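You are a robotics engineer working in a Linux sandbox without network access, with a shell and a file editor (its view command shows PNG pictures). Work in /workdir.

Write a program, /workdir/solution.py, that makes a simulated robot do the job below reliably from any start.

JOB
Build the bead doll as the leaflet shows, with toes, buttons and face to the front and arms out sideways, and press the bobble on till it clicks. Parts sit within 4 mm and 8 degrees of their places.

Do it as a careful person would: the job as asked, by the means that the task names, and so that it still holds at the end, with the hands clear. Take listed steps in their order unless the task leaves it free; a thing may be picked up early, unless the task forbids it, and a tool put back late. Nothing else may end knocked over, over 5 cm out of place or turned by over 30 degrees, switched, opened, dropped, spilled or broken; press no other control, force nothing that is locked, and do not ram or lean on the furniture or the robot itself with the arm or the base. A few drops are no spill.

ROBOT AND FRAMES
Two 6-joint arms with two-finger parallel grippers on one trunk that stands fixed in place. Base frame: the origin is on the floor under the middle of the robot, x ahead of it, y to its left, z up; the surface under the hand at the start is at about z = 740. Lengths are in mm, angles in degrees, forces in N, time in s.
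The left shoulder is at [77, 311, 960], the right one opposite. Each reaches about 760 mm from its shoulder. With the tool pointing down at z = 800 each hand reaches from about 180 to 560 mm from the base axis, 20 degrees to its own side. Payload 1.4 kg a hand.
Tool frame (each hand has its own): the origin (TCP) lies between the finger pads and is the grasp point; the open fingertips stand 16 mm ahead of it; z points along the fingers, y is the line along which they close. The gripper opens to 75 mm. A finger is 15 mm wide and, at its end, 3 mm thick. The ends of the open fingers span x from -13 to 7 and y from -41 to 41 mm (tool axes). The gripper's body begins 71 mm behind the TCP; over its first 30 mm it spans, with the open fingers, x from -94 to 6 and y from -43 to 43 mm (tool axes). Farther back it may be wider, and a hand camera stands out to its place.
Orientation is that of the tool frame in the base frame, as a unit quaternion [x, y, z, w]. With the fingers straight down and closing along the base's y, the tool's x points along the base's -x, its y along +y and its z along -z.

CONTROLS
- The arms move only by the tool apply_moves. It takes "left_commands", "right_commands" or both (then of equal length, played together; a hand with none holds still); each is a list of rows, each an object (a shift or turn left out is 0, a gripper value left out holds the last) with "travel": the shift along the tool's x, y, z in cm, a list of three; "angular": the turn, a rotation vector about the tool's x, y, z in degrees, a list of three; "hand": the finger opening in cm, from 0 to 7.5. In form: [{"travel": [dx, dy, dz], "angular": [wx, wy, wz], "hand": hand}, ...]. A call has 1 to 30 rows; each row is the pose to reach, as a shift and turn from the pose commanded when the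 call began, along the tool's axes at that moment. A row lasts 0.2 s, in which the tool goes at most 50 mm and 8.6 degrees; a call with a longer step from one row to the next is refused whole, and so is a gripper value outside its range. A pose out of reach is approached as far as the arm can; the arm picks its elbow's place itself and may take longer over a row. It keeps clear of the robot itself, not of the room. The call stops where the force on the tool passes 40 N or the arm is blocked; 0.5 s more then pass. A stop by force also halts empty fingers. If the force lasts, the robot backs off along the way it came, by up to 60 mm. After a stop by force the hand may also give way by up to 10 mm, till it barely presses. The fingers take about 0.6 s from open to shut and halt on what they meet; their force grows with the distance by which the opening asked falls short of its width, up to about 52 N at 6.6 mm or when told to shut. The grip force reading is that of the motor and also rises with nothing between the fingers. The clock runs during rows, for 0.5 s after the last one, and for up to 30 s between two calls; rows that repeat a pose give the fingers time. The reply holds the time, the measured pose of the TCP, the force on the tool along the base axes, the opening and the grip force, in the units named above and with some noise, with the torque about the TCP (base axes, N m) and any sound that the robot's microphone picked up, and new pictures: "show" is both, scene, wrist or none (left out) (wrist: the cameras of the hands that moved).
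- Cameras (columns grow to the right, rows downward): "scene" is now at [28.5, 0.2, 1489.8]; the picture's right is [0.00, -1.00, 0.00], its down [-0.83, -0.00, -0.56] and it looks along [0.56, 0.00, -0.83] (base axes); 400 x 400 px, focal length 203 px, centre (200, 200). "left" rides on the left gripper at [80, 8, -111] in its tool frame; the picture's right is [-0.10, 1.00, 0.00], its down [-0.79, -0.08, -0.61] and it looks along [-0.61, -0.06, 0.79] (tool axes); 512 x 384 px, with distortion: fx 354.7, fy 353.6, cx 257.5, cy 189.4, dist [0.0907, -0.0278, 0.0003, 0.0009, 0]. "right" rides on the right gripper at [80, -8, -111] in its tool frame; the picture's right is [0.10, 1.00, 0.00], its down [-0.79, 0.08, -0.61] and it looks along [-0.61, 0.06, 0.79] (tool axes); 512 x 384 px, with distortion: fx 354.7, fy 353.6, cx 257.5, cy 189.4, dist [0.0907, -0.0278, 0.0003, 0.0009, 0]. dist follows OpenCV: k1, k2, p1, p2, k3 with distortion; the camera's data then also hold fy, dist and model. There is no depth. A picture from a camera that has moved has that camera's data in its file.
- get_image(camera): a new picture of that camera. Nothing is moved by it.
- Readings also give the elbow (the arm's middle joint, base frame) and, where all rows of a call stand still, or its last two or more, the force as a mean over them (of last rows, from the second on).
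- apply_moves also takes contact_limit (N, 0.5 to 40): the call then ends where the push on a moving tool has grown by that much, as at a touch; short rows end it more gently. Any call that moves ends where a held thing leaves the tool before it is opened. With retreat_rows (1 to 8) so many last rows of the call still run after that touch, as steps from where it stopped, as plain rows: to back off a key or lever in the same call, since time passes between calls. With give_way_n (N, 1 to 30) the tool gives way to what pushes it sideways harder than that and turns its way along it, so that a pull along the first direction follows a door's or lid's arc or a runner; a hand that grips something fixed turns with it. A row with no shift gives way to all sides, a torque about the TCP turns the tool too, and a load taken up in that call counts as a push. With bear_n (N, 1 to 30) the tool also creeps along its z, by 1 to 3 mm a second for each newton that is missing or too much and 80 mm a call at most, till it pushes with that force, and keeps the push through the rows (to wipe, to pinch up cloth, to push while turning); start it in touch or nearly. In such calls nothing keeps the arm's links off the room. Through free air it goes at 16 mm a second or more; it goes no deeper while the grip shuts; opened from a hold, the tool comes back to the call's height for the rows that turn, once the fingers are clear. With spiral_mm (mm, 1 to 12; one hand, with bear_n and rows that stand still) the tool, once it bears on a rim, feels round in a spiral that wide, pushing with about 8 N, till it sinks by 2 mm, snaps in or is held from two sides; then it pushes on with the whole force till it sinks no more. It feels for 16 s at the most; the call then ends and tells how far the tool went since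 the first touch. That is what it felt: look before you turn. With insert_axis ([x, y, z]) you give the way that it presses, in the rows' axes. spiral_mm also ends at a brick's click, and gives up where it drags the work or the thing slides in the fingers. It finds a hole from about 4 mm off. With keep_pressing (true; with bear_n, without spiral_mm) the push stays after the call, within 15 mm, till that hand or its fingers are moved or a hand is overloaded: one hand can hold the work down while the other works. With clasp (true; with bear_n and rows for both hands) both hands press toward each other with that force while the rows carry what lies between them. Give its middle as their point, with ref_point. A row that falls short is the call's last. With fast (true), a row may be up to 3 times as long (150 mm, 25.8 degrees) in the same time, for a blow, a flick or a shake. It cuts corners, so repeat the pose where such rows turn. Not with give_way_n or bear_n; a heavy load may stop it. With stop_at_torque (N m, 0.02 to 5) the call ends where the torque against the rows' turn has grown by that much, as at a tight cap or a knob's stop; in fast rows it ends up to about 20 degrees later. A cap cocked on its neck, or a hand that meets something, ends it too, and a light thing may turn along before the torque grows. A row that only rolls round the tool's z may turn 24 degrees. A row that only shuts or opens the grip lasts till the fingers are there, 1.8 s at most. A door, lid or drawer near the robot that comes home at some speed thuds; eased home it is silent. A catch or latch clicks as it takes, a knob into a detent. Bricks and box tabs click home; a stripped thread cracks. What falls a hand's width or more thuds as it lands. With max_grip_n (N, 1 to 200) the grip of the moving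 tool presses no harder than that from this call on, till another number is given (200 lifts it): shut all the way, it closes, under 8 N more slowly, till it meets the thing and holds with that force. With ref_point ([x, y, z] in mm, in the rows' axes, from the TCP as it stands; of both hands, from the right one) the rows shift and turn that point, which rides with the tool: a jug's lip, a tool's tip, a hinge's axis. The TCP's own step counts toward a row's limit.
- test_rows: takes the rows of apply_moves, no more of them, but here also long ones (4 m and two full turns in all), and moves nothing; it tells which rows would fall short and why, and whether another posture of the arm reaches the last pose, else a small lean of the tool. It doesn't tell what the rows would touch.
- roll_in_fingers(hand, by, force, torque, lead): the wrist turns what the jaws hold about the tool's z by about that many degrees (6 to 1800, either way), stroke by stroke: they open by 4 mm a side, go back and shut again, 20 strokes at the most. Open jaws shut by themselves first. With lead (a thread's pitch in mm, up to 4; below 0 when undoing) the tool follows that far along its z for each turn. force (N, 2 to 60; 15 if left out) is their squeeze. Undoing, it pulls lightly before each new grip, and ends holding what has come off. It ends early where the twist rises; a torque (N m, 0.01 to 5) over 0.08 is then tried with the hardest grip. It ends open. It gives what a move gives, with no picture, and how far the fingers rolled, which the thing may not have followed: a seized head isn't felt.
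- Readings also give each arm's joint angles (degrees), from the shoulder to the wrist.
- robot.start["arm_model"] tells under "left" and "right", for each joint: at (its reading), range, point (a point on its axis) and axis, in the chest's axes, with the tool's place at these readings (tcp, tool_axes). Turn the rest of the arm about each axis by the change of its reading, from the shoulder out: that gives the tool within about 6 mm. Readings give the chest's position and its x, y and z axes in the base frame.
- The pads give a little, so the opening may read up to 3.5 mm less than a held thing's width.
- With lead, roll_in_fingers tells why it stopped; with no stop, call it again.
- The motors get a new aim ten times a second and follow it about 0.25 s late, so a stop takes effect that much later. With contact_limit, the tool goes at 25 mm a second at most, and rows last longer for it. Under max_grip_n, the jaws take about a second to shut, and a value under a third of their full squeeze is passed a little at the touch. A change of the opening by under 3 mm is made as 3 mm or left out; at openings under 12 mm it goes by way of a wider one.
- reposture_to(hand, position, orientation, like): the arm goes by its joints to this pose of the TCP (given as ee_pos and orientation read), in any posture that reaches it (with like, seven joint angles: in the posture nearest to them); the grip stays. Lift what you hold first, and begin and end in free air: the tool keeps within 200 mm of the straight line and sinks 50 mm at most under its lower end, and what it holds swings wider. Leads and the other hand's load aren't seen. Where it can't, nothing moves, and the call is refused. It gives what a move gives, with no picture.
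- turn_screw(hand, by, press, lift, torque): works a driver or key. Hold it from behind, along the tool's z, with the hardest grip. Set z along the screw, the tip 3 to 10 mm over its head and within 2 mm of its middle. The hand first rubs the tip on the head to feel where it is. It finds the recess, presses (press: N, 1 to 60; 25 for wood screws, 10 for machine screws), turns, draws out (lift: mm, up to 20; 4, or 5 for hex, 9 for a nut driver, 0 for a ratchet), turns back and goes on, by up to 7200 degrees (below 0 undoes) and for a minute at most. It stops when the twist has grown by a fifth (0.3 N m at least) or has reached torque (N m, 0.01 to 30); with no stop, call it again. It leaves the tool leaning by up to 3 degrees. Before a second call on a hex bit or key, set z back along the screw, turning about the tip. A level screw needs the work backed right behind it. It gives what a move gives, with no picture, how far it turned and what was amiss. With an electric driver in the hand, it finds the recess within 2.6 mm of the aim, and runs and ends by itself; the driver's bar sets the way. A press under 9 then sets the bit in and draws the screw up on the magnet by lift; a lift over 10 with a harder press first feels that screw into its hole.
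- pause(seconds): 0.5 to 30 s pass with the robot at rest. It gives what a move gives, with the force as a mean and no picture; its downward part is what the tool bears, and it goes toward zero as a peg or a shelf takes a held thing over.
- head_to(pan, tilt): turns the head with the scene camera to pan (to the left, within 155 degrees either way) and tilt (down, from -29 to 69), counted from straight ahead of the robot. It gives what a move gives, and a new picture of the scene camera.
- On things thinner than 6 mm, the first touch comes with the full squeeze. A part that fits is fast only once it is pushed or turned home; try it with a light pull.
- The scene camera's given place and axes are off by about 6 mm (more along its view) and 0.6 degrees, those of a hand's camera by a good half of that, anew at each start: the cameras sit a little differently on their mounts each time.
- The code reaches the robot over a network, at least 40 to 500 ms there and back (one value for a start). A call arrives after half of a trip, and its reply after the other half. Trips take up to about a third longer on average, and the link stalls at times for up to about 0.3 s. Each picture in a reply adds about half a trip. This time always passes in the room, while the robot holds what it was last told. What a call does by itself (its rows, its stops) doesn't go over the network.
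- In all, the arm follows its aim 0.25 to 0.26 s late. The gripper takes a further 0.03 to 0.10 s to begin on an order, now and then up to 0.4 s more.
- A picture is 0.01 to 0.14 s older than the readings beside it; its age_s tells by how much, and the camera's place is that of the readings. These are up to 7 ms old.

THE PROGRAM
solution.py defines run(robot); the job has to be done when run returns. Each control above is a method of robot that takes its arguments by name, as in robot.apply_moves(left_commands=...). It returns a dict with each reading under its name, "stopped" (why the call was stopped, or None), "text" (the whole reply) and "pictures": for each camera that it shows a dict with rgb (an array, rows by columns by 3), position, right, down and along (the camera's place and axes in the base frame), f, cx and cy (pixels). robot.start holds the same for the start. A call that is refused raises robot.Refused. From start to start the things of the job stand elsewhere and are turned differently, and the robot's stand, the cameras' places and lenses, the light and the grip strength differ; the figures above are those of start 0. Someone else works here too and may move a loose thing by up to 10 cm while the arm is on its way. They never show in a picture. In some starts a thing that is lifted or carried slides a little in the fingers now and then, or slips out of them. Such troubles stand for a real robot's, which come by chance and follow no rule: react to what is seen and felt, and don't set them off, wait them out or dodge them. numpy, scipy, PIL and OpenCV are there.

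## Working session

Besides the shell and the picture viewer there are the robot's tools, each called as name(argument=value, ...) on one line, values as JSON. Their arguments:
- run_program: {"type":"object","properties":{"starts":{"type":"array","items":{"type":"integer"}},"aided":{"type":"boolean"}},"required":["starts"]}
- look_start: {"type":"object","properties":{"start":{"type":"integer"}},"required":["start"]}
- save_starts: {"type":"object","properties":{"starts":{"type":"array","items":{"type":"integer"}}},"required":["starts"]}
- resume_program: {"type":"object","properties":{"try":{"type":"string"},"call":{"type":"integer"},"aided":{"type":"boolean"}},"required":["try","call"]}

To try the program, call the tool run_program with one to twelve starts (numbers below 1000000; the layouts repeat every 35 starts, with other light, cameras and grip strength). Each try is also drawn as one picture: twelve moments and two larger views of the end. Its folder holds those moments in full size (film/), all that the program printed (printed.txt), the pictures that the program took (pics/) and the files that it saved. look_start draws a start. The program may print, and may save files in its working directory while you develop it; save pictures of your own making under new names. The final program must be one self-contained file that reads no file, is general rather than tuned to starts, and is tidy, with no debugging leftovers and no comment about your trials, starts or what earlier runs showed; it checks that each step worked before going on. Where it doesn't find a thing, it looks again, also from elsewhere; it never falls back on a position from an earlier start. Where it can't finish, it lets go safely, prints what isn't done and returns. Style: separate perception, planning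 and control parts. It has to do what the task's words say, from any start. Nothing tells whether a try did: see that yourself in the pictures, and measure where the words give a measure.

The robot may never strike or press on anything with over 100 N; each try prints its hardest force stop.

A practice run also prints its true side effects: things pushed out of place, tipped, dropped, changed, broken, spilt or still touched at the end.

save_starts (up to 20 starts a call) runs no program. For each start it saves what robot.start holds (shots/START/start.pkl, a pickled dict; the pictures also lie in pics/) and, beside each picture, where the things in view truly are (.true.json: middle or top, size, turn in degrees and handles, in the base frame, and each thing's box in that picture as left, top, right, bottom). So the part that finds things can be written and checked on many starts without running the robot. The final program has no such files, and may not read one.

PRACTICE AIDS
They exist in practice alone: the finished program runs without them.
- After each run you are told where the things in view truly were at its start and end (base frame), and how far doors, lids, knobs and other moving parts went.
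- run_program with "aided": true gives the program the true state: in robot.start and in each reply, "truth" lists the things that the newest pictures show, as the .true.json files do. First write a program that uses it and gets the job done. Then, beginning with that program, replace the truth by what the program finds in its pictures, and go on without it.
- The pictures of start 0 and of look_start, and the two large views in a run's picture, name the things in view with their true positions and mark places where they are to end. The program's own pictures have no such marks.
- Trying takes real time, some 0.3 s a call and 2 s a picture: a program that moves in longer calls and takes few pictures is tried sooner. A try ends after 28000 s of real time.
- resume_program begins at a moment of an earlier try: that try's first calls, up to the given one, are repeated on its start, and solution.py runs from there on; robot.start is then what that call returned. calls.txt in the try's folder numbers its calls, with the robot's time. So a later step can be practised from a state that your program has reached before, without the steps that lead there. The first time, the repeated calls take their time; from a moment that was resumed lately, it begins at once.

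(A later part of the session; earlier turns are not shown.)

```bash
cd /workdir; head -c 29000 src/planning.py
```

```text
from world import *
from scipy.spatial import cKDTree
from scipy.spatial.distance import cdist
import heapq
# ---- begin
# ======================================================================================
# Planning, part 1: free space and ways through it. The robot is a set of balls (x, y, z, radius).
# ======================================================================================
def balls(points, radius):
    points = np.reshape(points, (-1, 3))
    return np.c_[points, np.full(len(points), radius)]


def thinned(points, spacing):
    return points[np.unique(np.round(points / spacing), axis=0, return_index=True)[1]]


@lru_cache(None)
def finger_balls():
    tip, root = finger_shape(0)[2:]
    return np.vstack([balls(thinned(tip.skin(2.5), 1.8), 0.8), balls(thinned(root.skin(4.5), 4.5), 1.6)])


def hand_balls(side, opening, fine=True):
    camera, half = np.array(CAMERA_BOX[side]), opening / 2
    body = [balls([(-44, 0, z) for z in range(-110, -200, -22)], 36), balls(camera, 22),
            balls(np.linspace((-10, 0, -122), camera, 5), 16)]
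    if not fine:
        return np.vstack([*body, *[balls([(x, sign * (half + y), z) for sign in (-1, 1)], radius) for x, y, z, radius in
                                   ((-5, 2, 2, 17), (-18, 8, -28, 30), (-15, 12, -68, 32), (-70, 12, -70, 34))]])
    finger = finger_balls() + [0, half, 0, 0]
    palm = [(x, y, -77) for x in np.linspace(-88, 0, 9) for y in np.linspace(-half - 19, half + 19, 9)]
    return np.vstack([finger, finger * [1, -1, 1, 1], balls(palm, 13), *body])


def link_balls(arm, q):
    """Balls along the arm, from the foot of its shoulder to the wrist."""
    _, points, axes = arm.chain.forward(q + arm.bend(q))
    foot, shoulder, elbow, knuckle = np.moveaxis(points[..., :4, :], -2, 0)
    wrist, swing = apply(arm.chain.pose(q + arm.bend(q)), np.array([[-44, 0, -166.3]]))[..., 0, :], axes[..., 4, :]
    centres = [foot - 50 * Z, foot, *np.linspace(shoulder, elbow, 7), *np.linspace(elbow, knuckle, 7)[1:],
               (knuckle + wrist) / 2 + 45 * swing, wrist + 60 * swing, wrist]
    return apply(arm.base(), np.stack(centres, -2)), np.array([62] * 3 + [46] * 6 + [42] * 6 + [38] * 3)


class Space:
    """What one arm has to keep clear of: the parts, the furniture, and the robot itself."""

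    AROUND = turn(Z, np.arange(0.0, 360.0, 10.0))[:, :2, 0]
    # The links of one arm keep this much farther from the other arm than their balls tell.
    BERTH = np.r_[np.full(15, 24.0), 12, 12, 12]

    def __init__(self, world, side, without=(), other_posture=None):
        self.side, self.arm = side, world.arms[side]
        standing = [body for body in world.bodies if body.holder != side and body not in without]
        self.tree = cKDTree(np.vstack([np.zeros(3), *[apply(world.pose_of(body), skin_points(body.kind))
                                                      for body in standing]]))
        corners = [world.pose_of(body)[:2, 3] for body in world.bodies] + [(60, 300), (60, -300), (420, 0)]
        self.extent = (np.array(corners) @ self.AROUND.T).max(0)
        other = world.arms[opposite(side)]
        q = other.q if other_posture is None else other_posture
        hand, (links, radii) = hand_balls(opposite(side), other.opening, False), link_balls(other, q)
        self.other = np.vstack([apply(other.tool(q), hand[:, :3]), links]), np.r_[hand[:, 3], radii + self.BERTH]

    def room_gaps(self, points, radii):
        """Clearance to what is not modelled: the leaflet leans back behind the parts, and the robot's stand is near."""
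        x, y, z = np.moveaxis(points, -1, 0)
        outside = (points[..., :2] @ self.AROUND.T - self.extent).max(-1)
        leaflet = np.maximum(0.84 * (75 + 0.65 * (z - TABLE) - outside), z - 1040)
        plate = np.hypot(np.maximum(x - 159, 0), np.maximum(np.abs(z - 826) - 30, 0))
        under = np.hypot(np.maximum(x - 115, 0), np.maximum(z - 826, 0))
        stand = np.minimum(np.minimum(plate, under), np.maximum(x - 50, np.abs(y) - 130)) - radii
        return np.minimum(leaflet - radii, np.maximum(stand - 10, stand / 5)).min(-1)

    def limbs(self, q, opening):
        """For each posture: the centres of the balls of the hand and then of the arm, and their radii."""
        hand, (links, radii) = hand_balls(self.side, opening, False), link_balls(self.arm, q)
        return apply(self.arm.tool(q), hand[:, :3]), hand[:, 3], links, radii

    def apart(self, q, opening):
        """For each posture: the clearance to the other arm."""
        hand, hand_radii, links, radii = self.limbs(q, opening)
        radii = np.r_[hand_radii, (radii + self.BERTH)[8:]]
        return self.between(np.concatenate([hand, links[:, 8:]], 1), radii, *self.other)

    def gaps(self, q, opening, load=None, reach=16.0):
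        """For each posture: the clearance of the arm and its load to the parts, up to reach, and to the table."""
        fine, (hand, hand_radii, links, link_radii) = hand_balls(self.side, opening), self.limbs(q, opening)
        if load is not None:
            fine = np.vstack([fine, balls(apply(load.place, thinned(skin_points(load.kind), 4.0)), 1.5)])
        body, radii = np.concatenate([hand, links[:, 8:]], 1), np.r_[hand_radii, link_radii[8:]]
        gaps = np.minimum(self.room_gaps(body, radii), self.apart(q, opening) - 12)
        own = np.linalg.norm(hand[:, :, None] - links[:, None, :8], axis=-1) - hand_radii[:, None] - link_radii[:8]
        gaps = np.minimum(np.minimum(gaps, own.min((1, 2)) - 4), reach)
        points = apply(self.arm.tool(q), fine[:, :3])
        for group, sizes in ((points[:, fine[:, 3] < 5], fine[fine[:, 3] < 5, 3]),
                             (points[:, fine[:, 3] >= 5], fine[fine[:, 3] >= 5, 3] + 4), (links[:, 8:], link_radii[8:] + 5)):
            live = gaps > 0
            distance = self.tree.query(group[live], distance_upper_bound=reach + sizes.max())[0]
            gaps[live] = np.minimum(gaps[live], (distance - sizes).min(1, initial=reach))
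        low = np.minimum((points[..., 2] - (fine[:, 3] + 6) * (fine[:, 3] > 5)).min(1), (links[..., 2] - link_radii).min(1))
        return gaps, low - TABLE

    @staticmethod
    def between(points, radii, others, other_radii):
        distance = cdist(points.reshape(-1, 3), others).reshape(len(points), -1, len(others))
        return (distance - radii[:, None] - other_radii).min((1, 2))


class Route:
    """The search for a way from one posture to another through free air. The clearance has to grow with the
    distance from both ends, once that is more than narrow. Away from the ends the way keeps to a height."""

    def __init__(self, space, ends, opening, load, narrow, height):
        self.space, self.arm, self.ends, self.opening, self.load = space, space.arm, np.array(ends), opening, load
        self.narrow, self.height, self.chance = narrow, height, np.random.default_rng(0)
        self.end_gaps, self.tools = self.gaps(self.ends), self.arm.tool(self.ends)

    @staticmethod
    def length(a, b):
        return np.linalg.norm((a - b) * [7, 8, 6, 4, 3, 1.5], axis=-1)

    def gaps(self, q):
        return np.minimum(*self.space.gaps(q, self.opening, self.load, 25.0))

    def high(self, q):
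        at, tips = self.arm.tool(q)[:, :3, 3], self.tools[:, :3, 3]
        ramps = tips[:, 2] - 12 + 0.7 * np.maximum(cdist(at[:, :2], tips[:, :2]) - 25, 0)
        return at[:, 2] > np.minimum(ramps.min(1), TABLE + self.height)

    def needed(self, q):
        beyond = np.maximum(self.length(q[:, None], self.ends) - self.narrow, 0)
        return np.minimum(20, (self.end_gaps - 2 + 0.05 * beyond).min(1))

    def free(self, a, b):
        way = np.linspace(b, a, int(self.length(a, b) / 14) + 2)
        return self.high(way).all() and all((self.gaps(way[k::4]) >= self.needed(way[k::4])).all()
                                            for k in range(min(4, len(way))))

    def over(self):
        """A way by one or two postures above the ends, or None."""
        backs = unit(np.cross(Z, self.tools[:, :3, 1]))
        nodes, room = self.arm.posture(np.vstack([shifted(self.tools, Z * up + backs * back) for back in (0, 60)
                                                  for up in (0, 45, 90, 135, 180) if up or back]))
        nodes, known = np.vstack([self.ends, nodes[(room > 2) & self.high(nodes) & (self.gaps(nodes) > 20)]]), {}
        lengths = self.length(nodes[:, None], nodes)
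        totals = lengths[0, 2:, None] + 0.8 * lengths[2:, 2:] + lengths[1, 2:]
        for a, b in np.array(np.unravel_index(totals.ravel().argsort(), totals.shape)).T + 2:
            edges = [(0, a), (1, b), (a, b)][:2 + (a != b)]
            if all(known.get(edge, True) for edge in edges):
                for edge in edges:
                    known[edge] = edge in known or self.free(*nodes[list(edge)])
                    if not known[edge]:
                        break
                else:
                    return [nodes[a], nodes[b], self.ends[1]][int(a == b):]

    def grown(self, rounds):
        """A way by two random trees that grow towards each other, or None."""
        def nearest(tree, q):
            return tree[self.length(np.array([branch[-1] for branch in tree]), q).argmin()]

        trees = [[[end]] for end in self.ends]
        for count in range(rounds):
            own, other = trees[count % 2], trees[1 - count % 2]
            aside = self.chance.uniform(0.3, 1.8) * self.chance.normal([0, -12, -12, 0, 0, 0], [12, 12, 14, 20, 20, 20])
            target = own[0][0] + self.chance.uniform(-0.2, 1.0) * (other[0][0] - own[0][0]) + aside
            target = np.clip(target, self.arm.chain.low + 10, self.arm.chain.high - 6)
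            branch = nearest(own, target)
            step = branch[-1] + (target - branch[-1]) * min(1, self.chance.uniform(40, 260) / self.length(target, branch[-1]))
            if self.free(branch[-1], step):
                own.append([*branch, step])
                meeting = nearest(other, step)
                if self.free(step, meeting[-1]):
                    return self.shortened((own[-1] + meeting[::-1])[::1 - count % 2 * 2])

    def shortened(self, way):
        if len(way) < 3:
            return way[1:]
        skip = next((k for k in range(len(way) - 1, 1, -1) if self.free(way[0], way[k])), 1)
        return [way[skip], *self.shortened(way[skip:])]

    def solve(self, rounds):
        return [self.ends[1]] if self.free(*self.ends) else self.over() or self.grown(rounds)


def viewpoints(world, side, other_posture, targets, across=None, facing=None, near=190.0):
    """Postures from which a hand's camera sees some points well, each with a cost. The line of sight is to be
    at right angles to across, or opposite to facing, if these are given."""
    arm, space, middle = world.arms[side], Space(world, side, (), other_posture), targets.mean(0)
    grid = np.meshgrid(np.arange(0, 360, 15.0), [-30, -15, 0, 15, 30, 45, 60], [22.0, 33.0], [-18.0, 0.0, 18.0],
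                       near + np.array([0, 35, 70, 110, 160]))
    heading, pitch, ahead, aside, distance = (values.ravel() for values in grid)
    axes = tool_axes(heading, pitch)
    sight = (axes @ turn(Y, -ahead) @ turn(X, aside))[:, :, 2]
    cameras = middle - distance[:, None] * sight
    q, room = arm.posture(pose(cameras - axes @ arm.mount()[:3, 3], axes))
    cost = (distance / 100 + np.abs(aside) / 60 + ((sight[:, 2] + 0.5) / 0.35) ** 2 + np.clip(12 - room, 0, 12) / 12
            + np.linalg.norm(q - arm.q, axis=1) / 400)
    if across is not None:
        cost += 3 * (unit(sight[:, :2]) @ unit(across[:2])) ** 2
    if facing is not None:
        cost += 3 * (1 + unit(sight[:, :2]) @ unit(facing[:2]))
    usable = np.flatnonzero((room > 4) & ((ahead < 30) | (aside == 0)))
    usable = usable[np.argsort(cost[usable])][:400]
    other = world.arms[opposite(side)]
    screens = [(other.tool(other_posture), finger_shape(round(other.opening)) + palm_shape(round(other.opening)))]
    screens += [(pose(), [STAND])]
    screens += [(body.place, bulk(body.kind)) for body in world.bodies
                if not body.holder and 45 < np.linalg.norm(body.place[:3, 3] - middle) < 130]
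    found = []
    for batch in np.array_split(usable, len(usable) // 40 + 1):
        for k in batch[np.minimum(*space.gaps(q[batch], OPEN)) > 14] if len(batch) else ():
            offsets = targets - cameras[k]
            hit = cast([(shifted(place, -cameras[k]), solids) for place, solids in screens], unit(offsets))[0]
            hidden = np.mean(hit < np.linalg.norm(offsets, axis=1) - 3)
            found.append((cost[k] + 5 * hidden + max(0, 60 - space.apart(q[k][None], OPEN)[0]) / 15, k))
        if len(found) > 25:
            break
    return [(cost, side, q[k]) for cost, k in sorted(found)[:4]]


# ======================================================================================
# Planning, part 2: grips, and the fewest moves that bring a part to where it belongs
# ======================================================================================
PAD = np.array([0.0, 0.0, 10.5])
AZIMUTHS = np.arange(0.0, 360.0, 10.0)

# A way to grip: the point between the pads, the width there, the height under which the fingertips may not go,
# how far the fingers may close off the part's x (or y), a lean of the axis that is gripped round, how far the
# fingers stay back, and a cost.
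Hold = namedtuple("Hold", "centre width floor off_x off_y lean back cost", defaults=(0, 180, -1, 0, 0, 0))
HOLDS = {
    "shoe": [Hold((0, 0, 8), 20.4, 0, 20), Hold((0, -9.7, 6), 39.8, 0, -1, 0, cost=1.5),
             Hold((0, 0, 8), 21.0, 0, 40, cost=8.0)],
    "stocking": [Hold((0, 0, 24), 18), Hold((0, 0, 11), 18, cost=3.0), Hold((0, 0, 33), 18, cost=3.0)],
    "skirt": [Hold((0, 0, 100), 5.8), Hold((0, 0, 125), 5.8, cost=0.4)],
    "flounce": [Hold((0, 0, 4), 49.7)],
    "sash": [Hold((0, 0, 4), 28.4)],
    "bodice": [Hold((0, 0, 25), 30.8, 0, -1, 50)],
    "arm": [Hold((0, 0, 7.4), 19.2, -9, -1, 40), Hold((0, 0, 7.4), 14.8, -99, 0, lean=90, back=1, cost=1.5),
            Hold((0, 0, 7.4), 17.2, -99, 30, lean=90, back=1, cost=6.0),
            Hold((3, 0, 7.4), 25.5, 0, 40, cost=4.0),
            Hold((18, 0, -15.6), 8.4, -99, lean=-9.3, back=2, cost=1.5),
            Hold((18.9, 0, -21), 8.4, -99, lean=-9.3, back=2, cost=1.5),
            Hold((18.2, 0, -17), 8.4, -99, 20, lean=-9.3, back=4.5, cost=5.0)],
    "ruff": [Hold((0, 0, 4), 41)],
    "head": [Hold((0, 0, 15.8), 38)],
    "wig": [Hold((0, 0, 13), 45.8, 0, 20), Hold((0, 0, 22), 43.0, 16, cost=14.0)],
    "hat": [Hold((0, 0, 10), 29.6, 3), Hold((0, 0, 1), 54, -9, cost=6.0)],
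    "bobble": [Hold((0, 0, 8.5), 19.4)],
}


class Grips:
    """Poses of the tool in a part's frame, by column (a hold and a pitch) and azimuth."""

    def __init__(self, kind, pitches):
        tools, self.widths, costs = [], [], []
        tree, top = cKDTree(skin_points(kind)), skin_points(kind)[:, 2].max()
        for hold in HOLDS[kind]:
            off_x = np.abs(AZIMUTHS % 180 - 90)
            allowed = (off_x <= hold.off_x) | (90 - off_x <= hold.off_y)
            hand = hand_balls("left", hold.width + 9)
            for pitch in pitches:
                tool = pose(hold.centre, turn(Y, hold.lean) @ tool_axes(AZIMUTHS, pitch)) @ pose(-PAD - hold.back * Z)
                tips = apply(tool[0], np.array([(x, 0, FINGER[0][0]) for x in FINGER[0][1:3]]))[:, 2]
                tool = shifted(tool, Z * max(0, hold.floor + 1.8 - tips.min()) * (-45 < pitch < 75))
                tool = shifted(tool, Z * min(0, top - 1.8 - tips.max()) * (not -135 < pitch < 135))
                gaps = (tree.query(apply(tool, hand[:, :3]), distance_upper_bound=45)[0] - hand[:, 3]).min(1)
                tools.append(tool)
                self.widths.append(hold.width)
                costs.append(np.where(allowed & (gaps > 1.0), hold.cost + 2 / np.maximum(gaps, 0.1) - 0.5, np.inf))
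        self.tools, self.costs = np.array(tools), np.array(costs)


@lru_cache(None)
def grips(kind, all_round):
    return Grips(kind, np.r_[np.arange(-180.0, 180.0, 10.0) if all_round else np.arange(-30.0, 71.0, 10.0), 45, 55, 57.5])


class Stop:
    """A pose in which a part can be let go. It is reached straight down from rise, and may drop the last bit.
    A peg is given as the part that it belongs to and the height of its tip."""

    def __init__(self, place, rise=35.0, cost=0.0, drop=0.0, peg=None):
        self.place, self.rise, self.cost, self.drop, self.peg = place, rise, cost, drop, peg

    def shares_peg(self, other):
        return bool(self.peg and other.peg and self.peg[0] is other.peg[0]
                    and np.linalg.norm(self.place[:2, 3] - other.place[:2, 3]) < 8)


Grasp = namedtuple("Grasp", "cost side grip width")
# A move ends at a stop, or in the air where the other hand takes the part with its own grasp.
Move = namedtuple("Move", "cost grasp place stop drop taker", defaults=(None, 0.0, None))


class Journey:
    """The search for the cheapest sequence of moves of a part, by either hand, by way of stops."""

    LEG = 6.0

    def __init__(self, world, body, start, goals, parking):
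        self.world, self.body, self.round = world, body, not KINDS[body.kind].period
        self.spaces = [Space(world, side, [body], parking[opposite(side)]) for side in SIDES]
        table = grips(body.kind, body.fallen or body.kind == "arm")
        self.tools, self.widths, self.grip_costs = table.tools, np.array(table.widths), table.costs
        if body.holder:
            self.tools = np.vstack([self.tools, (upright((0, 0, 0), AZIMUTHS) @ inverse(body.place))[None]])
            self.widths = np.r_[self.widths, body.width]
            self.grip_costs = np.vstack([self.grip_costs, np.where((AZIMUTHS == 0) | self.round, 0, np.inf)])
        # An arm that is held askew by its limb binds on a peg.
        self.skews = (self.tools[..., 0, 1] / 0.55) ** 4 * (self.widths[:, None] < 9) * (body.kind == "arm")
        self.start, self.goals = start, goals
        self.stops, self.costs, self.drops, self.checked = [], {}, {}, {}
        self.add([start] * bool(start) + goals)

    def add(self, stops):
        """Cost of each grip of each hand at these stops, as far as reach and earlier trouble go."""
        for stop in stops:
            tools = stop.place @ self.tools
            costs = np.full((2, *self.grip_costs.shape), np.inf)
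            likely = np.isfinite(self.grip_costs) & (tools[..., 2, 2] < 0.05) & (np.abs(tools[..., 2, 1]) < 0.45)
            tools = tools[likely]
            pitch = np.degrees(np.arctan2(-tools[:, 2, 0], -tools[:, 2, 2]))
            for k, space in enumerate(self.spaces):
                room = space.arm.posture(np.array([shifted(tools, Z * h) for h in (0, stop.rise + 8)]))[1].min(0)
                cost = (self.grip_costs[likely] + ((pitch - 25) / 55) ** 2) / 2 + 8 / np.maximum(room, 1)
                cost += self.skews[likely] * (4.0 if stop is self.start else 2.0) * bool(stop.peg)
                for side, tool in self.body.troubles:
                    cost += 3.0 * (side == space.side) * (np.abs((tools - tool)[:, :3] * [1, 1, 1, 0.008]).max((1, 2)) < 0.4)
                costs[k][likely] = np.where(room > (2.5 if self.body.holder else 4), cost, np.inf)
            self.stops.append(stop)
            self.costs[stop], self.drops[stop] = costs, np.zeros(costs.shape)
            self.checked[stop] = ~np.isfinite(costs)

    def check(self, stop, side, column):
        """Add the cost of tight room, for all azimuths of one column."""
        space, picked = self.spaces[side], (side, column, ~self.checked[stop][side, column])
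        tools = (stop.place @ self.tools[column])[picked[2]]
        short = [2.0, 4.0] * bool(self.body.holder)
        heights = np.r_[0, short, np.arange(12, stop.drop + 1, 12.0), max(stop.drop + min(stop.rise, 20), 4)]
        q = space.arm.posture(np.vstack([shifted(tools, Z * height) for height in heights]))[0]
        gaps, table = (values.reshape(len(heights), -1) for values in space.gaps(q, self.widths[column] + 4, reach=10.0))
        gaps = np.minimum.accumulate(np.where(table > 0.6, gaps, -1)[::-1])[::-1][:-1]
        falls = (heights * np.where(heights < 5, 1.2, 0.04))[:-1, None]
        extra = np.where(gaps > (-0.5 if self.body.holder else 0.7), 4 / np.maximum(gaps, 0.25) + falls, np.inf)
        self.costs[stop][picked] += extra.min(0)
        self.drops[stop][picked] = heights[extra.argmin(0)]
        self.checked[stop][side, column] = True

    def exact(self, stop):
        for side, column in np.argwhere(~self.checked[stop].all(-1)):
            self.check(stop, side, column)
        return self.costs[stop]

    def cheapest(self):
        """The best way by the costs known so far, as (stop, index of the grip) for each taking and leaving."""
        full = np.array([self.costs[stop] for stop in self.stops])
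        costs = (full.min(-1, keepdims=True) if self.round else full).reshape(len(self.stops), -1)
        own = np.array([stop.cost for stop in self.stops])
        remaining, onward = np.where([stop in self.goals for stop in self.stops], own, np.inf), {}
        for _ in range(5 if len(self.stops) > len(self.goals) + 1 - bool(self.body.holder) else 0):
            arriving = costs + remaining[:, None]
            leaving = costs + arriving.min(0) + self.LEG + own[:, None]
            for k in np.flatnonzero(leaving.min(1) < remaining - 1e-6):
                if self.stops[k] not in (self.start, *self.goals):
                    remaining[k], onward[k] = leaving[k].min(), leaving[k].argmin()
        arriving = costs + remaining[:, None]
        shape = (*full.shape[1:3], 1 if self.round else len(AZIMUTHS))
        if self.start:
            grip = (costs[0] + arriving.min(0)).argmin()
            total, visits = costs[0, grip] + arriving[:, grip].min(), [(0, grip)]
        else:
            grip = np.ravel_multi_index((SIDES.index(self.body.holder), shape[1] - 1, 0), shape)
            total, visits = arriving[:, grip].min(), []
        while np.isfinite(total):
            k = arriving[:, grip].argmin()
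            visits.append((k, grip))
            if k not in onward:
                break
            grip = onward[k]
            visits.append((k, grip))
        indices = [(self.stops[k], *np.unravel_index(grip, shape)) for k, grip in visits]
        return total, [(stop, (side, column, self.costs[stop][side, column].argmin() if self.round else azimuth))
                       for stop, side, column, azimuth in indices]

    def solve(self):
        """The first move of the best way, or None."""
        while True:
            total, visits = self.cheapest()
            if not np.isfinite(total):
                return None
            unchecked = [(stop, index) for stop, index in visits if not self.checked[stop][index]]
            for stop, index in unchecked:
                if not self.checked[stop][index]:
                    self.check(stop, *index[:2])
            if not unchecked:
                break
        (_, taken), (stop, left) = visits[0], visits[bool(self.start)]
        grip = self.tools[taken[1:]] if self.start else inverse(self.body.place)
        place = stop.place @ self.tools[left[1:]] @ inverse(grip)
        return Move(total, Grasp(0.0, SIDES[left[0]], grip, self.widths[left[1]]), place, stop, self.drops[stop][left])


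@lru_cache(None)
def swept_hand(width):
    """A hand that opens from a width to let a part go: a tree of its fingers' points, and its larger balls."""
    finger = thinned(finger_balls()[finger_balls()[:, 2] > -40, :3], 3.0)
    points = [(finger + Y * (width + slack) / 2) * [1, sign, 1] for sign in (-1, 1) for slack in (0, Relay.SLACK)]
    large = np.vstack([hand_balls(side, width + Relay.SLACK, False) for side in SIDES])
    return cKDTree(np.vstack(points)), large[large[:, 2] < -50]


class Relay:
    """The search for a way to pass a part from hand to hand, as often as needed, between taking and leaving it."""

    SLACK, STAND_OFF, PASS = 16.0, 72.0, 5.5

    def __init__(self, journey):
        self.journey, self.world, self.body = journey, journey.world, journey.body
        self.chance = np.random.default_rng(len(self.body.troubles))

    def some(self, costs, count):
        """So many cheap grasps for each hand, with some variety."""
        grasps = []
        for side, table in zip(SIDES, costs):
            order = (table + self.chance.uniform(0, 2.5, table.shape)).argsort(None)[:count]
            grasps += [Grasp(table[k], side, self.journey.tools[k], self.journey.widths[k[0]])
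                       for k in zip(*np.unravel_index(order, table.shape)) if np.isfinite(table[k])]
        return grasps

    def crowding(self, a, b):
        """The cost of the tight room between two hands that hold the part at once."""
        relative = inverse(a.grip) @ b.grip
        (tree, large), (other_tree, other_large) = swept_hand(a.width), swept_hand(b.width)
        if Space.between(apply(relative, other_large[:, :3])[None], other_large[:, 3], large[:, :3], large[:, 3]) < 15:
            return np.inf
        hand, other = (hand_balls(grasp.side, grasp.width + self.SLACK, False) for grasp in (a, b))
        back = pose(-self.STAND_OFF * Z)
        for apart in (relative @ back, inverse(back) @ relative):
            if Space.between(apply(apart, other[:, :3])[None], other[:, 3], hand[:, :3], hand[:, 3]) < 21:
                return np.inf
        gap = min(tree.query(apply(relative, other_tree.data), distance_upper_bound=14)[0].min(), 14) - 1
        return 14 / gap + relative[2, 2] / 2 - 0.5 if gap > 3 else np.inf

    def meeting(self, a, b):
        """A pose of the part in which both hands get at it with room to spare, or None."""
        places = pose(self.chance.uniform((280, -140, 880), (480, 220, 1100), (6000, 3)),
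                      Rotation.from_quat(self.chance.normal(size=(6000, 4))).as_matrix())
        places = places[np.linalg.norm(places[:, :2, 3] - self.world.of_kind("plinth")[0].place[:2, 3], axis=1) > 100]
        q, room = zip(*[self.world.arms[grasp.side].posture(places @ grasp.grip @ pose(-back * Z))
                        for grasp in (a, b) for back in (0, self.STAND_OFF)])
        room = np.min(room, 0)
        for k in np.argsort(places[:, 2, 3] / 25 - np.minimum(room, 22))[:25]:
            ways = [Space(self.world, grasp.side, [self.body], other[k]).gaps(own[k][None], grasp.width + self.SLACK)
                    for grasp, own, other in ((a, q[1], q[2]), (b, q[3], q[0])) if room[k] > 8]
            if ways and np.min(ways) > 7:
                return places[k]

    def grasps(self):
        """Grasps to take the part with, to pass it on with, and to leave it with."""
        journey, body = self.journey, self.body
        known = slice(None, -1 if body.holder else None)
        if body.holder:
            takes = [Grasp(0.0, body.holder, inverse(body.place), body.width)]
        else:
            takes = self.some(journey.exact(journey.start), 30)
        ends = np.min([journey.exact(goal)[:, known] for goal in journey.goals], 0)
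        leaves = self.some(ends.min(-1, keepdims=True) + 0 * AZIMUTHS if journey.round else ends, 60)
        middles = []
        for width in np.unique(journey.widths[known]):
            costs = np.where(journey.widths[known, None] == width, journey.grip_costs[known] / 2, np.inf)
            middles += self.some([costs] * 2, 45)
        return takes, middles, leaves

    def cheapest(self, nodes, takes, leaves, links):
        """The cheapest chain of grasps by their numbers, and its cost. Links are costed only when it matters."""
        sides, axes = np.array([node.side for node in nodes]), np.array([node.grip[:3, 2] for node in nodes])
        ahead = np.full(len(nodes), self.PASS + min(nodes[k].cost for k in leaves))
        ahead[leaves], settled = 0, set()
        queue = sorted((nodes[k].cost + ahead[k], True, (k,)) for k in takes)
        while queue:
            total, costed, chain = heapq.heappop(queue)
            last, link = chain[-1], chain[-2:]
            if last in settled or not np.isfinite(total):
                continue
            if not costed:
                if link not in links:
                    links[link] = self.crowding(*(nodes[k] for k in link))
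                heapq.heappush(queue, (total + links[link], True, chain))
            elif last in leaves:
                return total, chain
            else:
                settled.add(last)
                for k in np.flatnonzero((sides != sides[last]) & (axes @ axes[last] < 0.15)):
                    if k not in takes:
                        heapq.heappush(queue, (total - ahead[last] + self.PASS + nodes[k].cost + ahead[k], False, (*chain, k)))
        return np.inf, ()

    def solve(self):
        """The first move of the cheapest chain of grasps in which the hands can meet, or None."""
        takes, middles, leaves = self.grasps()
   
```

```bash
cd /workdir; tail -c +28900 src/planning.py; cat src/scene.py
```

```text
of grasps in which the hands can meet, or None."""
        takes, middles, leaves = self.grasps()
        nodes, links, places = [*takes, *middles, *leaves], {}, {}
        for _ in range(50 if takes and leaves else 0):
            total, chain = self.cheapest(nodes, range(len(takes)), range(len(nodes) - len(leaves), len(nodes)), links)
            if not chain:
                return None
            for link in zip(chain, chain[1:]):
                if link not in places:
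                    places[link] = self.meeting(*(nodes[k] for k in link))
                if places[link] is None:
                    links[link] = np.inf
                    break
            else:
                return Move(total, nodes[chain[0]], places[chain[:2]], taker=nodes[chain[1]])
from world import *
# ---- begin
# ======================================================================================
# Perception, part 3: finding the parts, following them, and telling which way they face
# ======================================================================================
NEAR = 300.0


def silhouette(picture, place, solids, corner, size):
    mask = np.zeros(size[::-1], np.uint8)
    for solid in solids:
        seen = apply(place, solid.corners)
        seen = seen[seen[:, 2] > 8]
        if len(seen) > 2:
            pixels = np.clip(picture.project(seen) - corner, -2000, 2000)
            cv2.fillConvexPoly(mask, cv2.convexHull(np.int32(pixels * 8)), 1, shift=3)
    return mask


def window(image, corner, size):
    return cv2.warpAffine(image.astype(np.float32), np.c_[np.eye(2), -corner], (size, size))


def in_own_axes(place, spread):
    axes = np.kron(np.eye(2), place[:3, :3])
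    return axes.T @ spread @ axes


def resting_spread(kind, fallen, across):
    """How far a part may be from one of its attitudes. An arm hangs loosely on its post."""
    if fallen:
        return spread_of(across, 6, 14, 12)
    return spread_of(across, *((0.8, 1.5) if kind == "arm" else (0.15, 0.15)), 10 * (kind in SHAPED))


class Sighting:
    """One picture of a hand's camera, set against what is known of the room."""

    def __init__(self, world, side, picture, stance):
        self.world, self.side, self.picture, self.stance = world, side, picture, stance
        self.fits, self.kind_maps = {}, {}

    def enter(self):
        """Put the arms of the filter where they were when the picture was taken."""
        for side, (q, opening) in self.stance.items():
            self.world.move_arm(side, q, opening)
        self.aim()

    def aim(self):
        self.camera = self.world.arms[self.side].camera()
        self.view = inverse(self.camera)
        self.hands = [(self.view @ arm.tool(), finger_shape(round(arm.opening, 1)) + palm_shape(round(arm.opening)))
                      for arm in self.world.arms.values()]

    def others(self, body=None):
        parts = [other for other in self.world.bodies if other is not body and not other.misses]
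        return [*self.hands, (self.view, [STAND]),
                *[(self.view @ self.world.pose_of(part), part.solids) for part in parts]]

    @cached_property
    def open_view(self):
        """The pixels that no hand hides."""
        hidden = sum(silhouette(self.picture, place, solids, 0, self.picture.size) for place, solids in self.hands)
        return cv2.dilate(hidden, np.ones((5, 5), np.uint8)) == 0

    def kind_map(self, kind):
        """How surely each pixel shows the bulk of that kind, from 0 to 255."""
        if kind not in self.kind_maps:
            maps = [self.picture.paint_map(name) for name in KINDS[kind].paints if name != "black"]
            gap = 7 if kind in ("stocking", "plinth", "rest") else 3
            found = cv2.morphologyEx(np.max(maps, 0), cv2.MORPH_CLOSE, np.ones((gap, gap)))
            self.kind_maps[kind] = found * ~self.blank(found > 127) if kind == "stocking" else found
        return self.kind_maps[kind]

    def blank(self, mask):
        """The wide areas of a mask that have no stripes, such as floor or paper."""
        stripes = cv2.morphologyEx(self.picture.colours[..., 2], cv2.MORPH_BLACKHAT, np.ones((9, 9))) > 0.35
        return cv2.dilate(cv2.erode(np.uint8(mask & ~stripes), np.ones((37, 37))), np.ones((39, 39))) > 0

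    def shows(self, kind, place):
        middle = apply(place, middle_of(kind)[None])[0]
        return middle[2] > 30 and self.picture.holds(self.picture.project(middle), -60 * 350 / middle[2])

    def filled(self, kind, place, others, solids=None):
        """The share of a part that is in plain view, and the shares of that which show its paints and bare table."""
        solids = solids or bulk(kind)
        mask = silhouette(self.picture, place, solids, -100, self.picture.size + 200)
        pixels = np.argwhere(mask[100:-100, 100:-100])[:, ::-1]
        if len(pixels) < 30:
            return 0.0, 0.0, 0.0
        share, pixels = len(pixels) / mask.sum(), pixels[::len(pixels) // 150 + 1]
        free = cast([(place, solids), *others], self.picture.rays(pixels))[1] <= 0
        if free.sum() < 8:
            return 0.0, 0.0, 0.0
        columns, rows = pixels[free].T
        bare, lit = self.picture.bare[rows, columns] > 0.3, 0.2 + (self.picture.colours[rows, columns, 2] > -2.3)
        return share * free.mean(), np.average(self.kind_map(kind)[rows, columns], weights=lit) / 255, bare.mean()

    def lacks_limb(self, kind, fit, others):
        """Whether a near picture shows bare table where the fit of an arm has its limb."""
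        return (kind == "arm" and fit.place[2, 3] < NEAR and fit.beyond_core(kind) < -8
                and self.filled(kind, fit.place, others, bulk(kind)[1:])[2] > 0.6)

    def bears_out(self, kind, fit, others, sure=False):
        """Whether the picture bears out the fit of a part. If that is sure to be there, a peg of it is enough."""
        if self.lacks_limb(kind, fit, others):
            return False
        if sure and fit.count >= 20 and fit.quality > 0.5:
            return True
        return fit.count >= 10 and fit.quality > 0.35 and self.filled(kind, fit.place, others)[1] > 0.38

    def follow_fingers(self):
        opening = self.world.arms[self.side].opening
        place, spread = self.world.spread_seen(self.side, None)
        fit = Fit(self.picture, place, spread, finger_shape(round(opening, 1)), [(place, palm_shape(round(opening)))])
        if fit.quality > 0.5 and self.world.surprise(self.side, None, fit) < 25:
            self.world.absorb(self.side, None, fit)
            self.aim()

    def swivel(self, body, others, to_beat):
        """A part may have turned about its round core. Take the turn at which the rest of it fits, if one does."""
        core, (place, spread) = pose(bulk(body.kind)[0].centre), self.world.spread_seen(self.side, body)
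        lying, angles = body.kind == "arm" and body.fallen and not body.holder, np.linspace(-48, 48, 9)
        if lying:
            ways = np.array([body.place, *attitudes("arm")[1:3]])[:, None, :3, :3]
            turns = (body.place[:3, :3].T @ turn(Z, np.arange(0.0, 360.0, 10.0)) @ ways).reshape(-1, 3, 3)
        else:
            turns = turn(Z, np.arange(-CORES[body.kind].most, CORES[body.kind].most + 1, 12.0))
            turns = np.vstack([turns, turn(body.place[1, :3], angles)]) if body.holder else turns
        doubt, best = spread_of(0.4, 0.3, 4.0 if lying else 0.8, 5.0), (to_beat, None)
        for change in core @ pose(axes=turns) @ inverse(core):
            carry, about = own_step(change), own_step(inverse(core))
            fit = Fit(self.picture, place @ change, carry @ spread @ carry.T + about @ doubt @ about.T,
                      body.solids, others)
            if fit.quality > 0.5 and fit.beyond_core(body.kind) > best[0]:
                best = (fit.beyond_core(body.kind), change)
        if best[1] is not None:
            self.world.reframe(body, best[1])
            self.world.loosen([body], doubt, self.world.pose_of(body) @ core)
            if body.kind == "wig":
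                body.votes *= 0
            elif body.kind == "bodice" and abs(yaw_of(best[1])) > 50:
                body.votes, body.faced, body.examined = 0 * body.votes, False, False
        return best[1] is not None

    def follow(self, body, hint=None):
        """Correct the filter by a part's place in the picture, or note that the part is not where it should be."""
        place, spread = self.world.spread_seen(self.side, body)
        if hint is not None:
            place, spread = self.view @ hint, in_own_axes(hint, spread_of(2, 2, 2, 4))
        if not self.shows(body.kind, place) and not body.mounted:
            return
        others = self.others(body)
        fit = Fit(self.picture, place, spread, body.solids, others)
        if body.kind in CORES and hint is None and place[2, 3] < NEAR and (body.faced or body.kind != "wig"):
            agreement = fit.beyond_core(body.kind)
            if agreement < CORES[body.kind].suspect and self.swivel(body, others, max(3.0, agreement + 4.5)):
                fit = Fit(self.picture, *self.world.spread_seen(self.side, body), body.solids, others)
        seen = self.bears_out(body.kind, fit, others, body.mounted or body.holder or body.confirmed)
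        if seen and fit.quality > 0.45 and self.world.surprise(self.side, body, fit) > 30 and not body.holder:
            self.world.loosen([body], spread_of(0.8, 0.1, 0.1, 1.5))
        if seen and self.world.surprise(self.side, body, fit) < 30:
            self.world.absorb(self.side, body, fit)
            self.aim()
            self.fits[body], body.misses = fit, 0
            body.seen_from.append(self.camera[:3, 3])
        else:
            body.misses += self.lacks_limb(body.kind, fit, others) or self.lacks(body, place, others)

    def lacks(self, body, place, others):
        """Whether a part that could not be fitted would have been in plain view. Of a loose arm, its ball counts."""
        solids = bulk(body.kind)[:1 if body.kind == "arm" and not body.holder else None]
        share, painted, bare = self.filled(body.kind, place, others, solids)
        close = place[2, 3] < 260 and share > 0.9
        return share > 0.6 and (bare > (0.12 if close else 0.3) or painted < 0.25 or (close and bool(body.holder)))

    def take_in(self):
        self.enter()
        self.fits = {}
        self.follow_fingers()
        for body in sorted(self.world.bodies, key=lambda body: (body.misses, list(KINDS).index(body.kind))):
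            self.follow(body)

    def vote(self, body):
        """Gather votes on where a part's front is. The head's shape does not even tell which way up it is."""
        place, turns = self.fits[body].place, upright((0, 0, 0), YAWS)
        body.votes += (self.outline_votes if body.kind == "wig" else self.mark_votes)(body, place @ turns)
        if body.kind == "head" and not body.mounted:
            body.flipped_votes = body.flipped_votes + self.mark_votes(body, place @ UPSIDE_DOWN_HEAD @ turns)

    def mark_votes(self, body, places):
        """For each pose: how well the marks that would be in view stand out from what surrounds them."""
        marks = [solid for solid in SHAPES[body.kind] if solid.mark]
        centres = np.array([solid.centre for solid in marks] or [(x, 0, z) for x in (-15, 15) for z in (19, 25, 31, 37)])
        paints = [solid.paint for solid in marks] or PAINT_NAMES.index("beech")
        seen, normals = apply(places, centres), unit(centres * [1, 1, 0]) @ np.swapaxes(places[:, :3, :3], 1, 2)
        pixels, distance = self.picture.project(seen), np.linalg.norm(seen, axis=-1)
        facing = np.clip(-(normals * unit(seen)).sum(-1) * 2.5 - 0.4, 0, 1) if marks else 1
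        clear = cast(self.others(body), unit(seen).reshape(-1, 3))[0].reshape(distance.shape) > distance
        clear &= self.picture.holds(pixels, 8)
        size = 2.0 * self.picture.focal[0] / distance.mean()
        inner, outer = (cv2.GaussianBlur(self.picture.colours, (0, 0), size * k) for k in (0.35, 1.6))
        towards = PAINT_TABLE[paints, :3] - PAINT_TABLE[bulk(body.kind)[0].paint, :3]
        stress = np.array([3.0, 2.0, 0.6])
        contrast = (sample(inner - outer, pixels) * stress ** 2 * towards).sum(-1) / ((stress * towards) ** 2).sum(-1)
        return (facing * clear * np.clip(contrast * 12 - 0.6, -0.6, 1)).sum(1) * min(1.0, size / 2.5)

    def outline_votes(self, body, places):
        """For each pose: how well the silhouette covers the part's paint."""
        middle = apply(places[0], middle_of(body.kind)[None])[0]
        half = int(40 * self.picture.focal[0] / middle[2])
        corner = np.int32(self.picture.project(middle)) - half
        gain = window(self.open_view * (self.kind_map(body.kind) / 255 - 0.5), corner, 2 * half)
        masks = [silhouette(self.picture, place, bulk(body.kind), corner, (2 * half,) * 2) for place in places]
        return (np.array(masks) * gain).sum((1, 2)) * 4 / half

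    def unexplained(self):
        mask = np.zeros(self.picture.size[::-1], np.uint8)
        for body in self.fits:
            if body in self.world.bodies:
                mask |= silhouette(self.picture, self.fits[body].place, bulk(body.kind), 0, self.picture.size)
        return self.open_view & (cv2.dilate(mask, np.ones((3, 3), np.uint8)) == 0)

    def patches(self, kind, free):
        """Patches of a kind's main paint that are about its size: their middles and their depths."""
        main = KINDS[kind].paints[0]
        mask = free & ((self.kind_map(kind) if kind == "stocking" else self.picture.paint_map(main)) > 127)
        mask = cv2.morphologyEx(np.uint8(mask), cv2.MORPH_OPEN, np.ones((3, 3)))
        _, _, stats, centres = cv2.connectedComponentsWithStats(mask)
        sizes = np.sort(np.ptp(np.vstack([solid.corners for solid in bulk(kind) if PAINT_NAMES[solid.paint] == main]), axis=0))
        for area, centre in zip(stats[1:, cv2.CC_STAT_AREA], centres[1:]):
            ray = self.picture.rays(centre)[0]
            distance = (TABLE + 20 - self.camera[2, 3]) / min(self.camera[2, :3] @ ray, -1e-3)
            x, y, _ = apply(self.camera, distance * ray[None])[0]
            area *= (distance / self.picture.focal[0]) ** 2 * ray[2] ** 3
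            if distance < 640 and 120 < x < 800 and -420 < y < 560:
                if 0.2 * sizes[0] * sizes[1] < area < 2.6 * sizes[1] * sizes[2]:
                    yield centre, distance * ray[2]

    def laid(self, attitude, point, pixel):
        """The pose on the table in which that point of a part is seen at that pixel."""
        ray = self.camera[:3, :3] @ self.picture.rays(pixel)[0]
        anchor = apply(attitude, point[None])[0] - self.camera[:3, 3]
        return shifted(attitude, ray * anchor[2] / min(ray[2], -0.05) - anchor)

    def guesses(self, kind, tumbled):
        """Poses in which a part would cover a patch of its paint, as (overlap, fallen, pose)."""
        unexplained = self.unexplained()
        reach = max(np.linalg.norm(solid.corners - middle_of(kind), axis=1).max() for solid in bulk(kind))
        point = bulk(kind)[0].centre if kind == "arm" else middle_of(kind)
        for centre, depth in self.patches(kind, unexplained):
            half = int((1.8 if kind == "arm" else 1.3) * reach * self.picture.focal[0] / depth) + 4
            slack, corner = half // (8 if kind == "arm" else 2), np.int32(centre) - half
            free = window(unexplained, corner - slack, 2 * (half + slack))
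            paint = window(self.kind_map(kind), corner - slack, 2 * (half + slack)) * free / 255
            for number, attitude in enumerate(attitudes(kind)[:None if tumbled else 1]):
                yaws = np.arange(0, 360 if number else KINDS[kind].period, 15.0) if number or kind in SHAPED else [0.0]
                best = (0,)
                for turned in upright(TABLE * Z, yaws) @ attitude:
                    place = self.view @ self.laid(turned, point, centre)
                    mask = np.float32(silhouette(self.picture, place, bulk(kind), corner, (2 * half,) * 2))
                    _, score, _, at = cv2.minMaxLoc(cv2.matchTemplate(paint - 0.4 * free, mask, cv2.TM_CCORR))
                    if score > best[0]:
                        best = (score, turned, mask, *at)
                if best[0]:
                    _, turned, mask, column, row = best
                    mask = np.pad(mask, ((row, 2 * slack - row), (column, 2 * slack - column)))
                    around = cv2.dilate(mask, np.ones((half // 3 | 1,) * 2)) - mask
                    overlap = (mask * paint).sum() / ((mask * free).sum() + (around * paint).sum())
                    if overlap > 0.36 and (mask * free).sum() > 0.55 * mask.sum():
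                        yield overlap, number > 0, self.laid(turned, point, centre + [column - slack, row - slack])


class Find:
    """A guess at a part, tried against several pictures, the first being the one it came from."""

    SHAKE = np.diag([1.3, 1.3, 1.3, 0.4, 0.4, 0.4]) ** 2

    def __init__(self, kind, fallen, place, sightings, spread=None):
        self.kind, self.fallen, self.place, self.score, self.views = kind, fallen, place, 0.0, 0
        self.spread = resting_spread(kind, fallen, 4) if spread is None else spread
        spread, solids = in_own_axes(place, self.spread), plain(kind)
        for sighting in sightings:
            expected = sighting.view @ self.place
            if not sighting.shows(kind, expected):
                continue
            others = sighting.others()
            fit = Fit(sighting.picture, expected, spread + self.SHAKE, solids, others)
            if sighting.bears_out(kind, fit, others):
                information = np.linalg.solve(np.eye(6) + fit.information @ self.SHAKE, fit.information)
                gain = spread @ np.linalg.solve(np.eye(6) + information @ spread, information)
                self.place, spread = nudged(self.place, gain @ step_between(expected, fit.place)), spread - gain @ spread
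                merit = fit.count * (fit.quality - 0.35) + (fit.beyond_core(kind) / 3 if kind == "arm" else 0)
                self.score += merit * (0.85 if fallen else 1)
                self.views += 1
            elif sighting.filled(kind, expected, others)[0] > 0.6:
                self.score -= 10
            if self.score <= 0:
                return

    @property
    def middle(self):
        return apply(self.place, middle_of(self.kind)[None])[0]


class Scene:
    """Everything that the hands' cameras have seen."""

    LANDMARKS = ("skirt", "hat", "wig", "bodice", "plinth", "flounce", "sash", "ruff")

    def __init__(self, start):
        self.world = World(start)
        self.table_samples = {side: [] for side in SIDES}

    def learn_light(self, side, data):
        self.table_samples[side].append(table_colour(data["rgb"]))

    def sighting(self, side, data, stance):
        white = np.median(np.vstack(self.table_samples[side]), axis=0)
        return Sighting(self.world, side, Picture(data, white), stance)

    def search(self, wanted, sightings, tumbled=(), haunts=None):
        """The best finds, so many of each kind at most, no two at one place. Haunts are poses on pegs to try as well."""
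        guesses = [(overlap, kind, fallen, place, sighting) for sighting in sightings for kind in wanted
                   for overlap, fallen, place in sighting.guesses(kind, kind in tumbled)]
        finds = [Find(kind, False, place, sightings[-2:][::order], spread_of(1, 3, 3, 12)) for order in (1, -1)
                 for kind, places in (haunts or {}).items() for place in places
                 if all(body.misses or np.linalg.norm(body.place[:2, 3] - place[:2, 3]) > 8
                        for body in self.world.of_kind(kind))]
        for _, kind, fallen, place, source in sorted(guesses, key=lambda guess: -guess[0]):
            middle = apply(place, middle_of(kind)[None])[0]
            tried = [find for find in finds if find.kind == kind and np.linalg.norm(find.middle - middle) < 12]
            if sum(find.score > 0 for find in tried) < (8 if fallen else 3 if kind in SHAPED else 2):
                others = sorted(sightings, key=lambda s: (s is not source) * np.linalg.norm(s.camera[:3, 3] - middle))
                finds.append(Find(kind, fallen, place, others))
        chosen = []
        for find in sorted(finds, key=lambda find: (find.views < 2, -find.score)):
            if (find.score > 6 and sum(other.kind == find.kind for other in chosen) < wanted[find.kind]
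                    and all(not self.clash(find, other) for other in chosen)):
                chosen.append(find)
        return chosen

    @staticmethod
    def clash(a, b):
        """Whether two finds claim the same room. An arm may lie on other things."""
        if (a.kind == "arm") != (b.kind == "arm") and "bodice" not in (a.kind, b.kind):
            return False
        return np.linalg.norm(a.middle - b.middle) < (60 if {a.kind, b.kind} & {"plinth", "rest"} else 24)

    def calibrate(self, sightings):
        """Learn the arms' errors from the parts that are easiest to tell, picture by picture."""
        for sighting in sightings:
            sighting.take_in()
            wanted = {kind: 1 for kind in self.LANDMARKS if not any(body.kind == kind for body in sighting.fits)}
            for find in self.search(wanted, [sighting]):
                for body in self.world.of_kind(find.kind):
                    sighting.follow(body, find.place)
                if find.score > 10 and not any(body.kind == find.kind for body in sighting.fits):
                    body = self.world.add(find.kind, find.place, resting_spread(find.kind, False, 30))
                    sighting.follow(body, find.place)
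        for body in self.world.bodies[::-1]:
            self.world.remove(body)
        self.world.covariance *= 4

    def wanted(self):
        counts = {kind: KINDS[kind].count - sum(body.mounted or not body.misses or body.holder is not None
                                                for body in self.world.of_kind(kind)) for kind in KINDS}
        return {kind: count for kind, count in counts.items() if count > 0}

    def take_stock(self, sightings, tumbled=(), haunts=None):
        """Find the parts that are missing or have been moved, from pictures between which nothing has moved."""
        for sighting in sightings:
            sighting.enter()
        found = []
        for find in self.search(self.wanted(), sightings, ("arm", *tumbled), haunts):
            if find.views < 2 and find.score < 10:
                continue
            lost = [body for body in self.world.of_kind(find.kind) if body.misses and not body.mounted and not body.holder]
            if lost:
                body = min(lost, key=lambda body: np.linalg.norm(body.place[:3, 3] - find.place[:3, 3]))
                self.world.put(body, find.place, find.spread)
                body.forget()
            else:
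                body = self.world.add(find.kind, find.place, find.spread)
            body.fallen = find.fallen
            found.append(body)
        if found:
            self.take_in(sightings)
        return found

    def take_in(self, sightings):
        voters = [body for body in self.world.bodies if body.kind in MARKED and not body.holder
                  and not (body.faced and body.mounted and body.kind in ("plinth", "skirt"))]
        for sighting in sightings:
            sighting.take_in()
            for body in voters:
                if body in sighting.fits:
                    sighting.vote(body)
        for body in voters:
            self.count_votes(body)

    def count_votes(self, body):
        """Turn a part's frame to its front once the votes agree on it. The bodice's shape leaves only two ways."""
        if body.kind == "head" and not body.mounted and body.flipped_votes.max() > max(body.votes.max(), 0.5) + 2:
            self.world.reframe(body, UPSIDE_DOWN_HEAD)
            body.votes, body.flipped_votes = body.flipped_votes, body.votes
            body.faced, body.fallen = False, bool(tilt_of(body.place) > 25)
        by_shape = body.kind == "bodice"
        votes = np.where((YAWS % 180 == 0) | (not by_shape), body.votes, -np.inf)
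        best, period = votes.argmax(), KINDS[body.kind].period
        rivals = np.abs((YAWS - YAWS[best] + period / 2) % period - period / 2) > 22
        if votes[best] > votes[rivals].max() + 2 and (votes[best] > 1.5 or by_shape or body.kind == "wig"):
            if not body.faced or votes[best] > votes[[-1, 0, 1]].max() + 2:
                self.world.spin(body, YAWS[best], 2.0 if by_shape else 4.0)
                body.votes, body.flipped_votes = np.roll(body.votes, -best), np.roll(body.flipped_votes, best)
                body.faced = True
```

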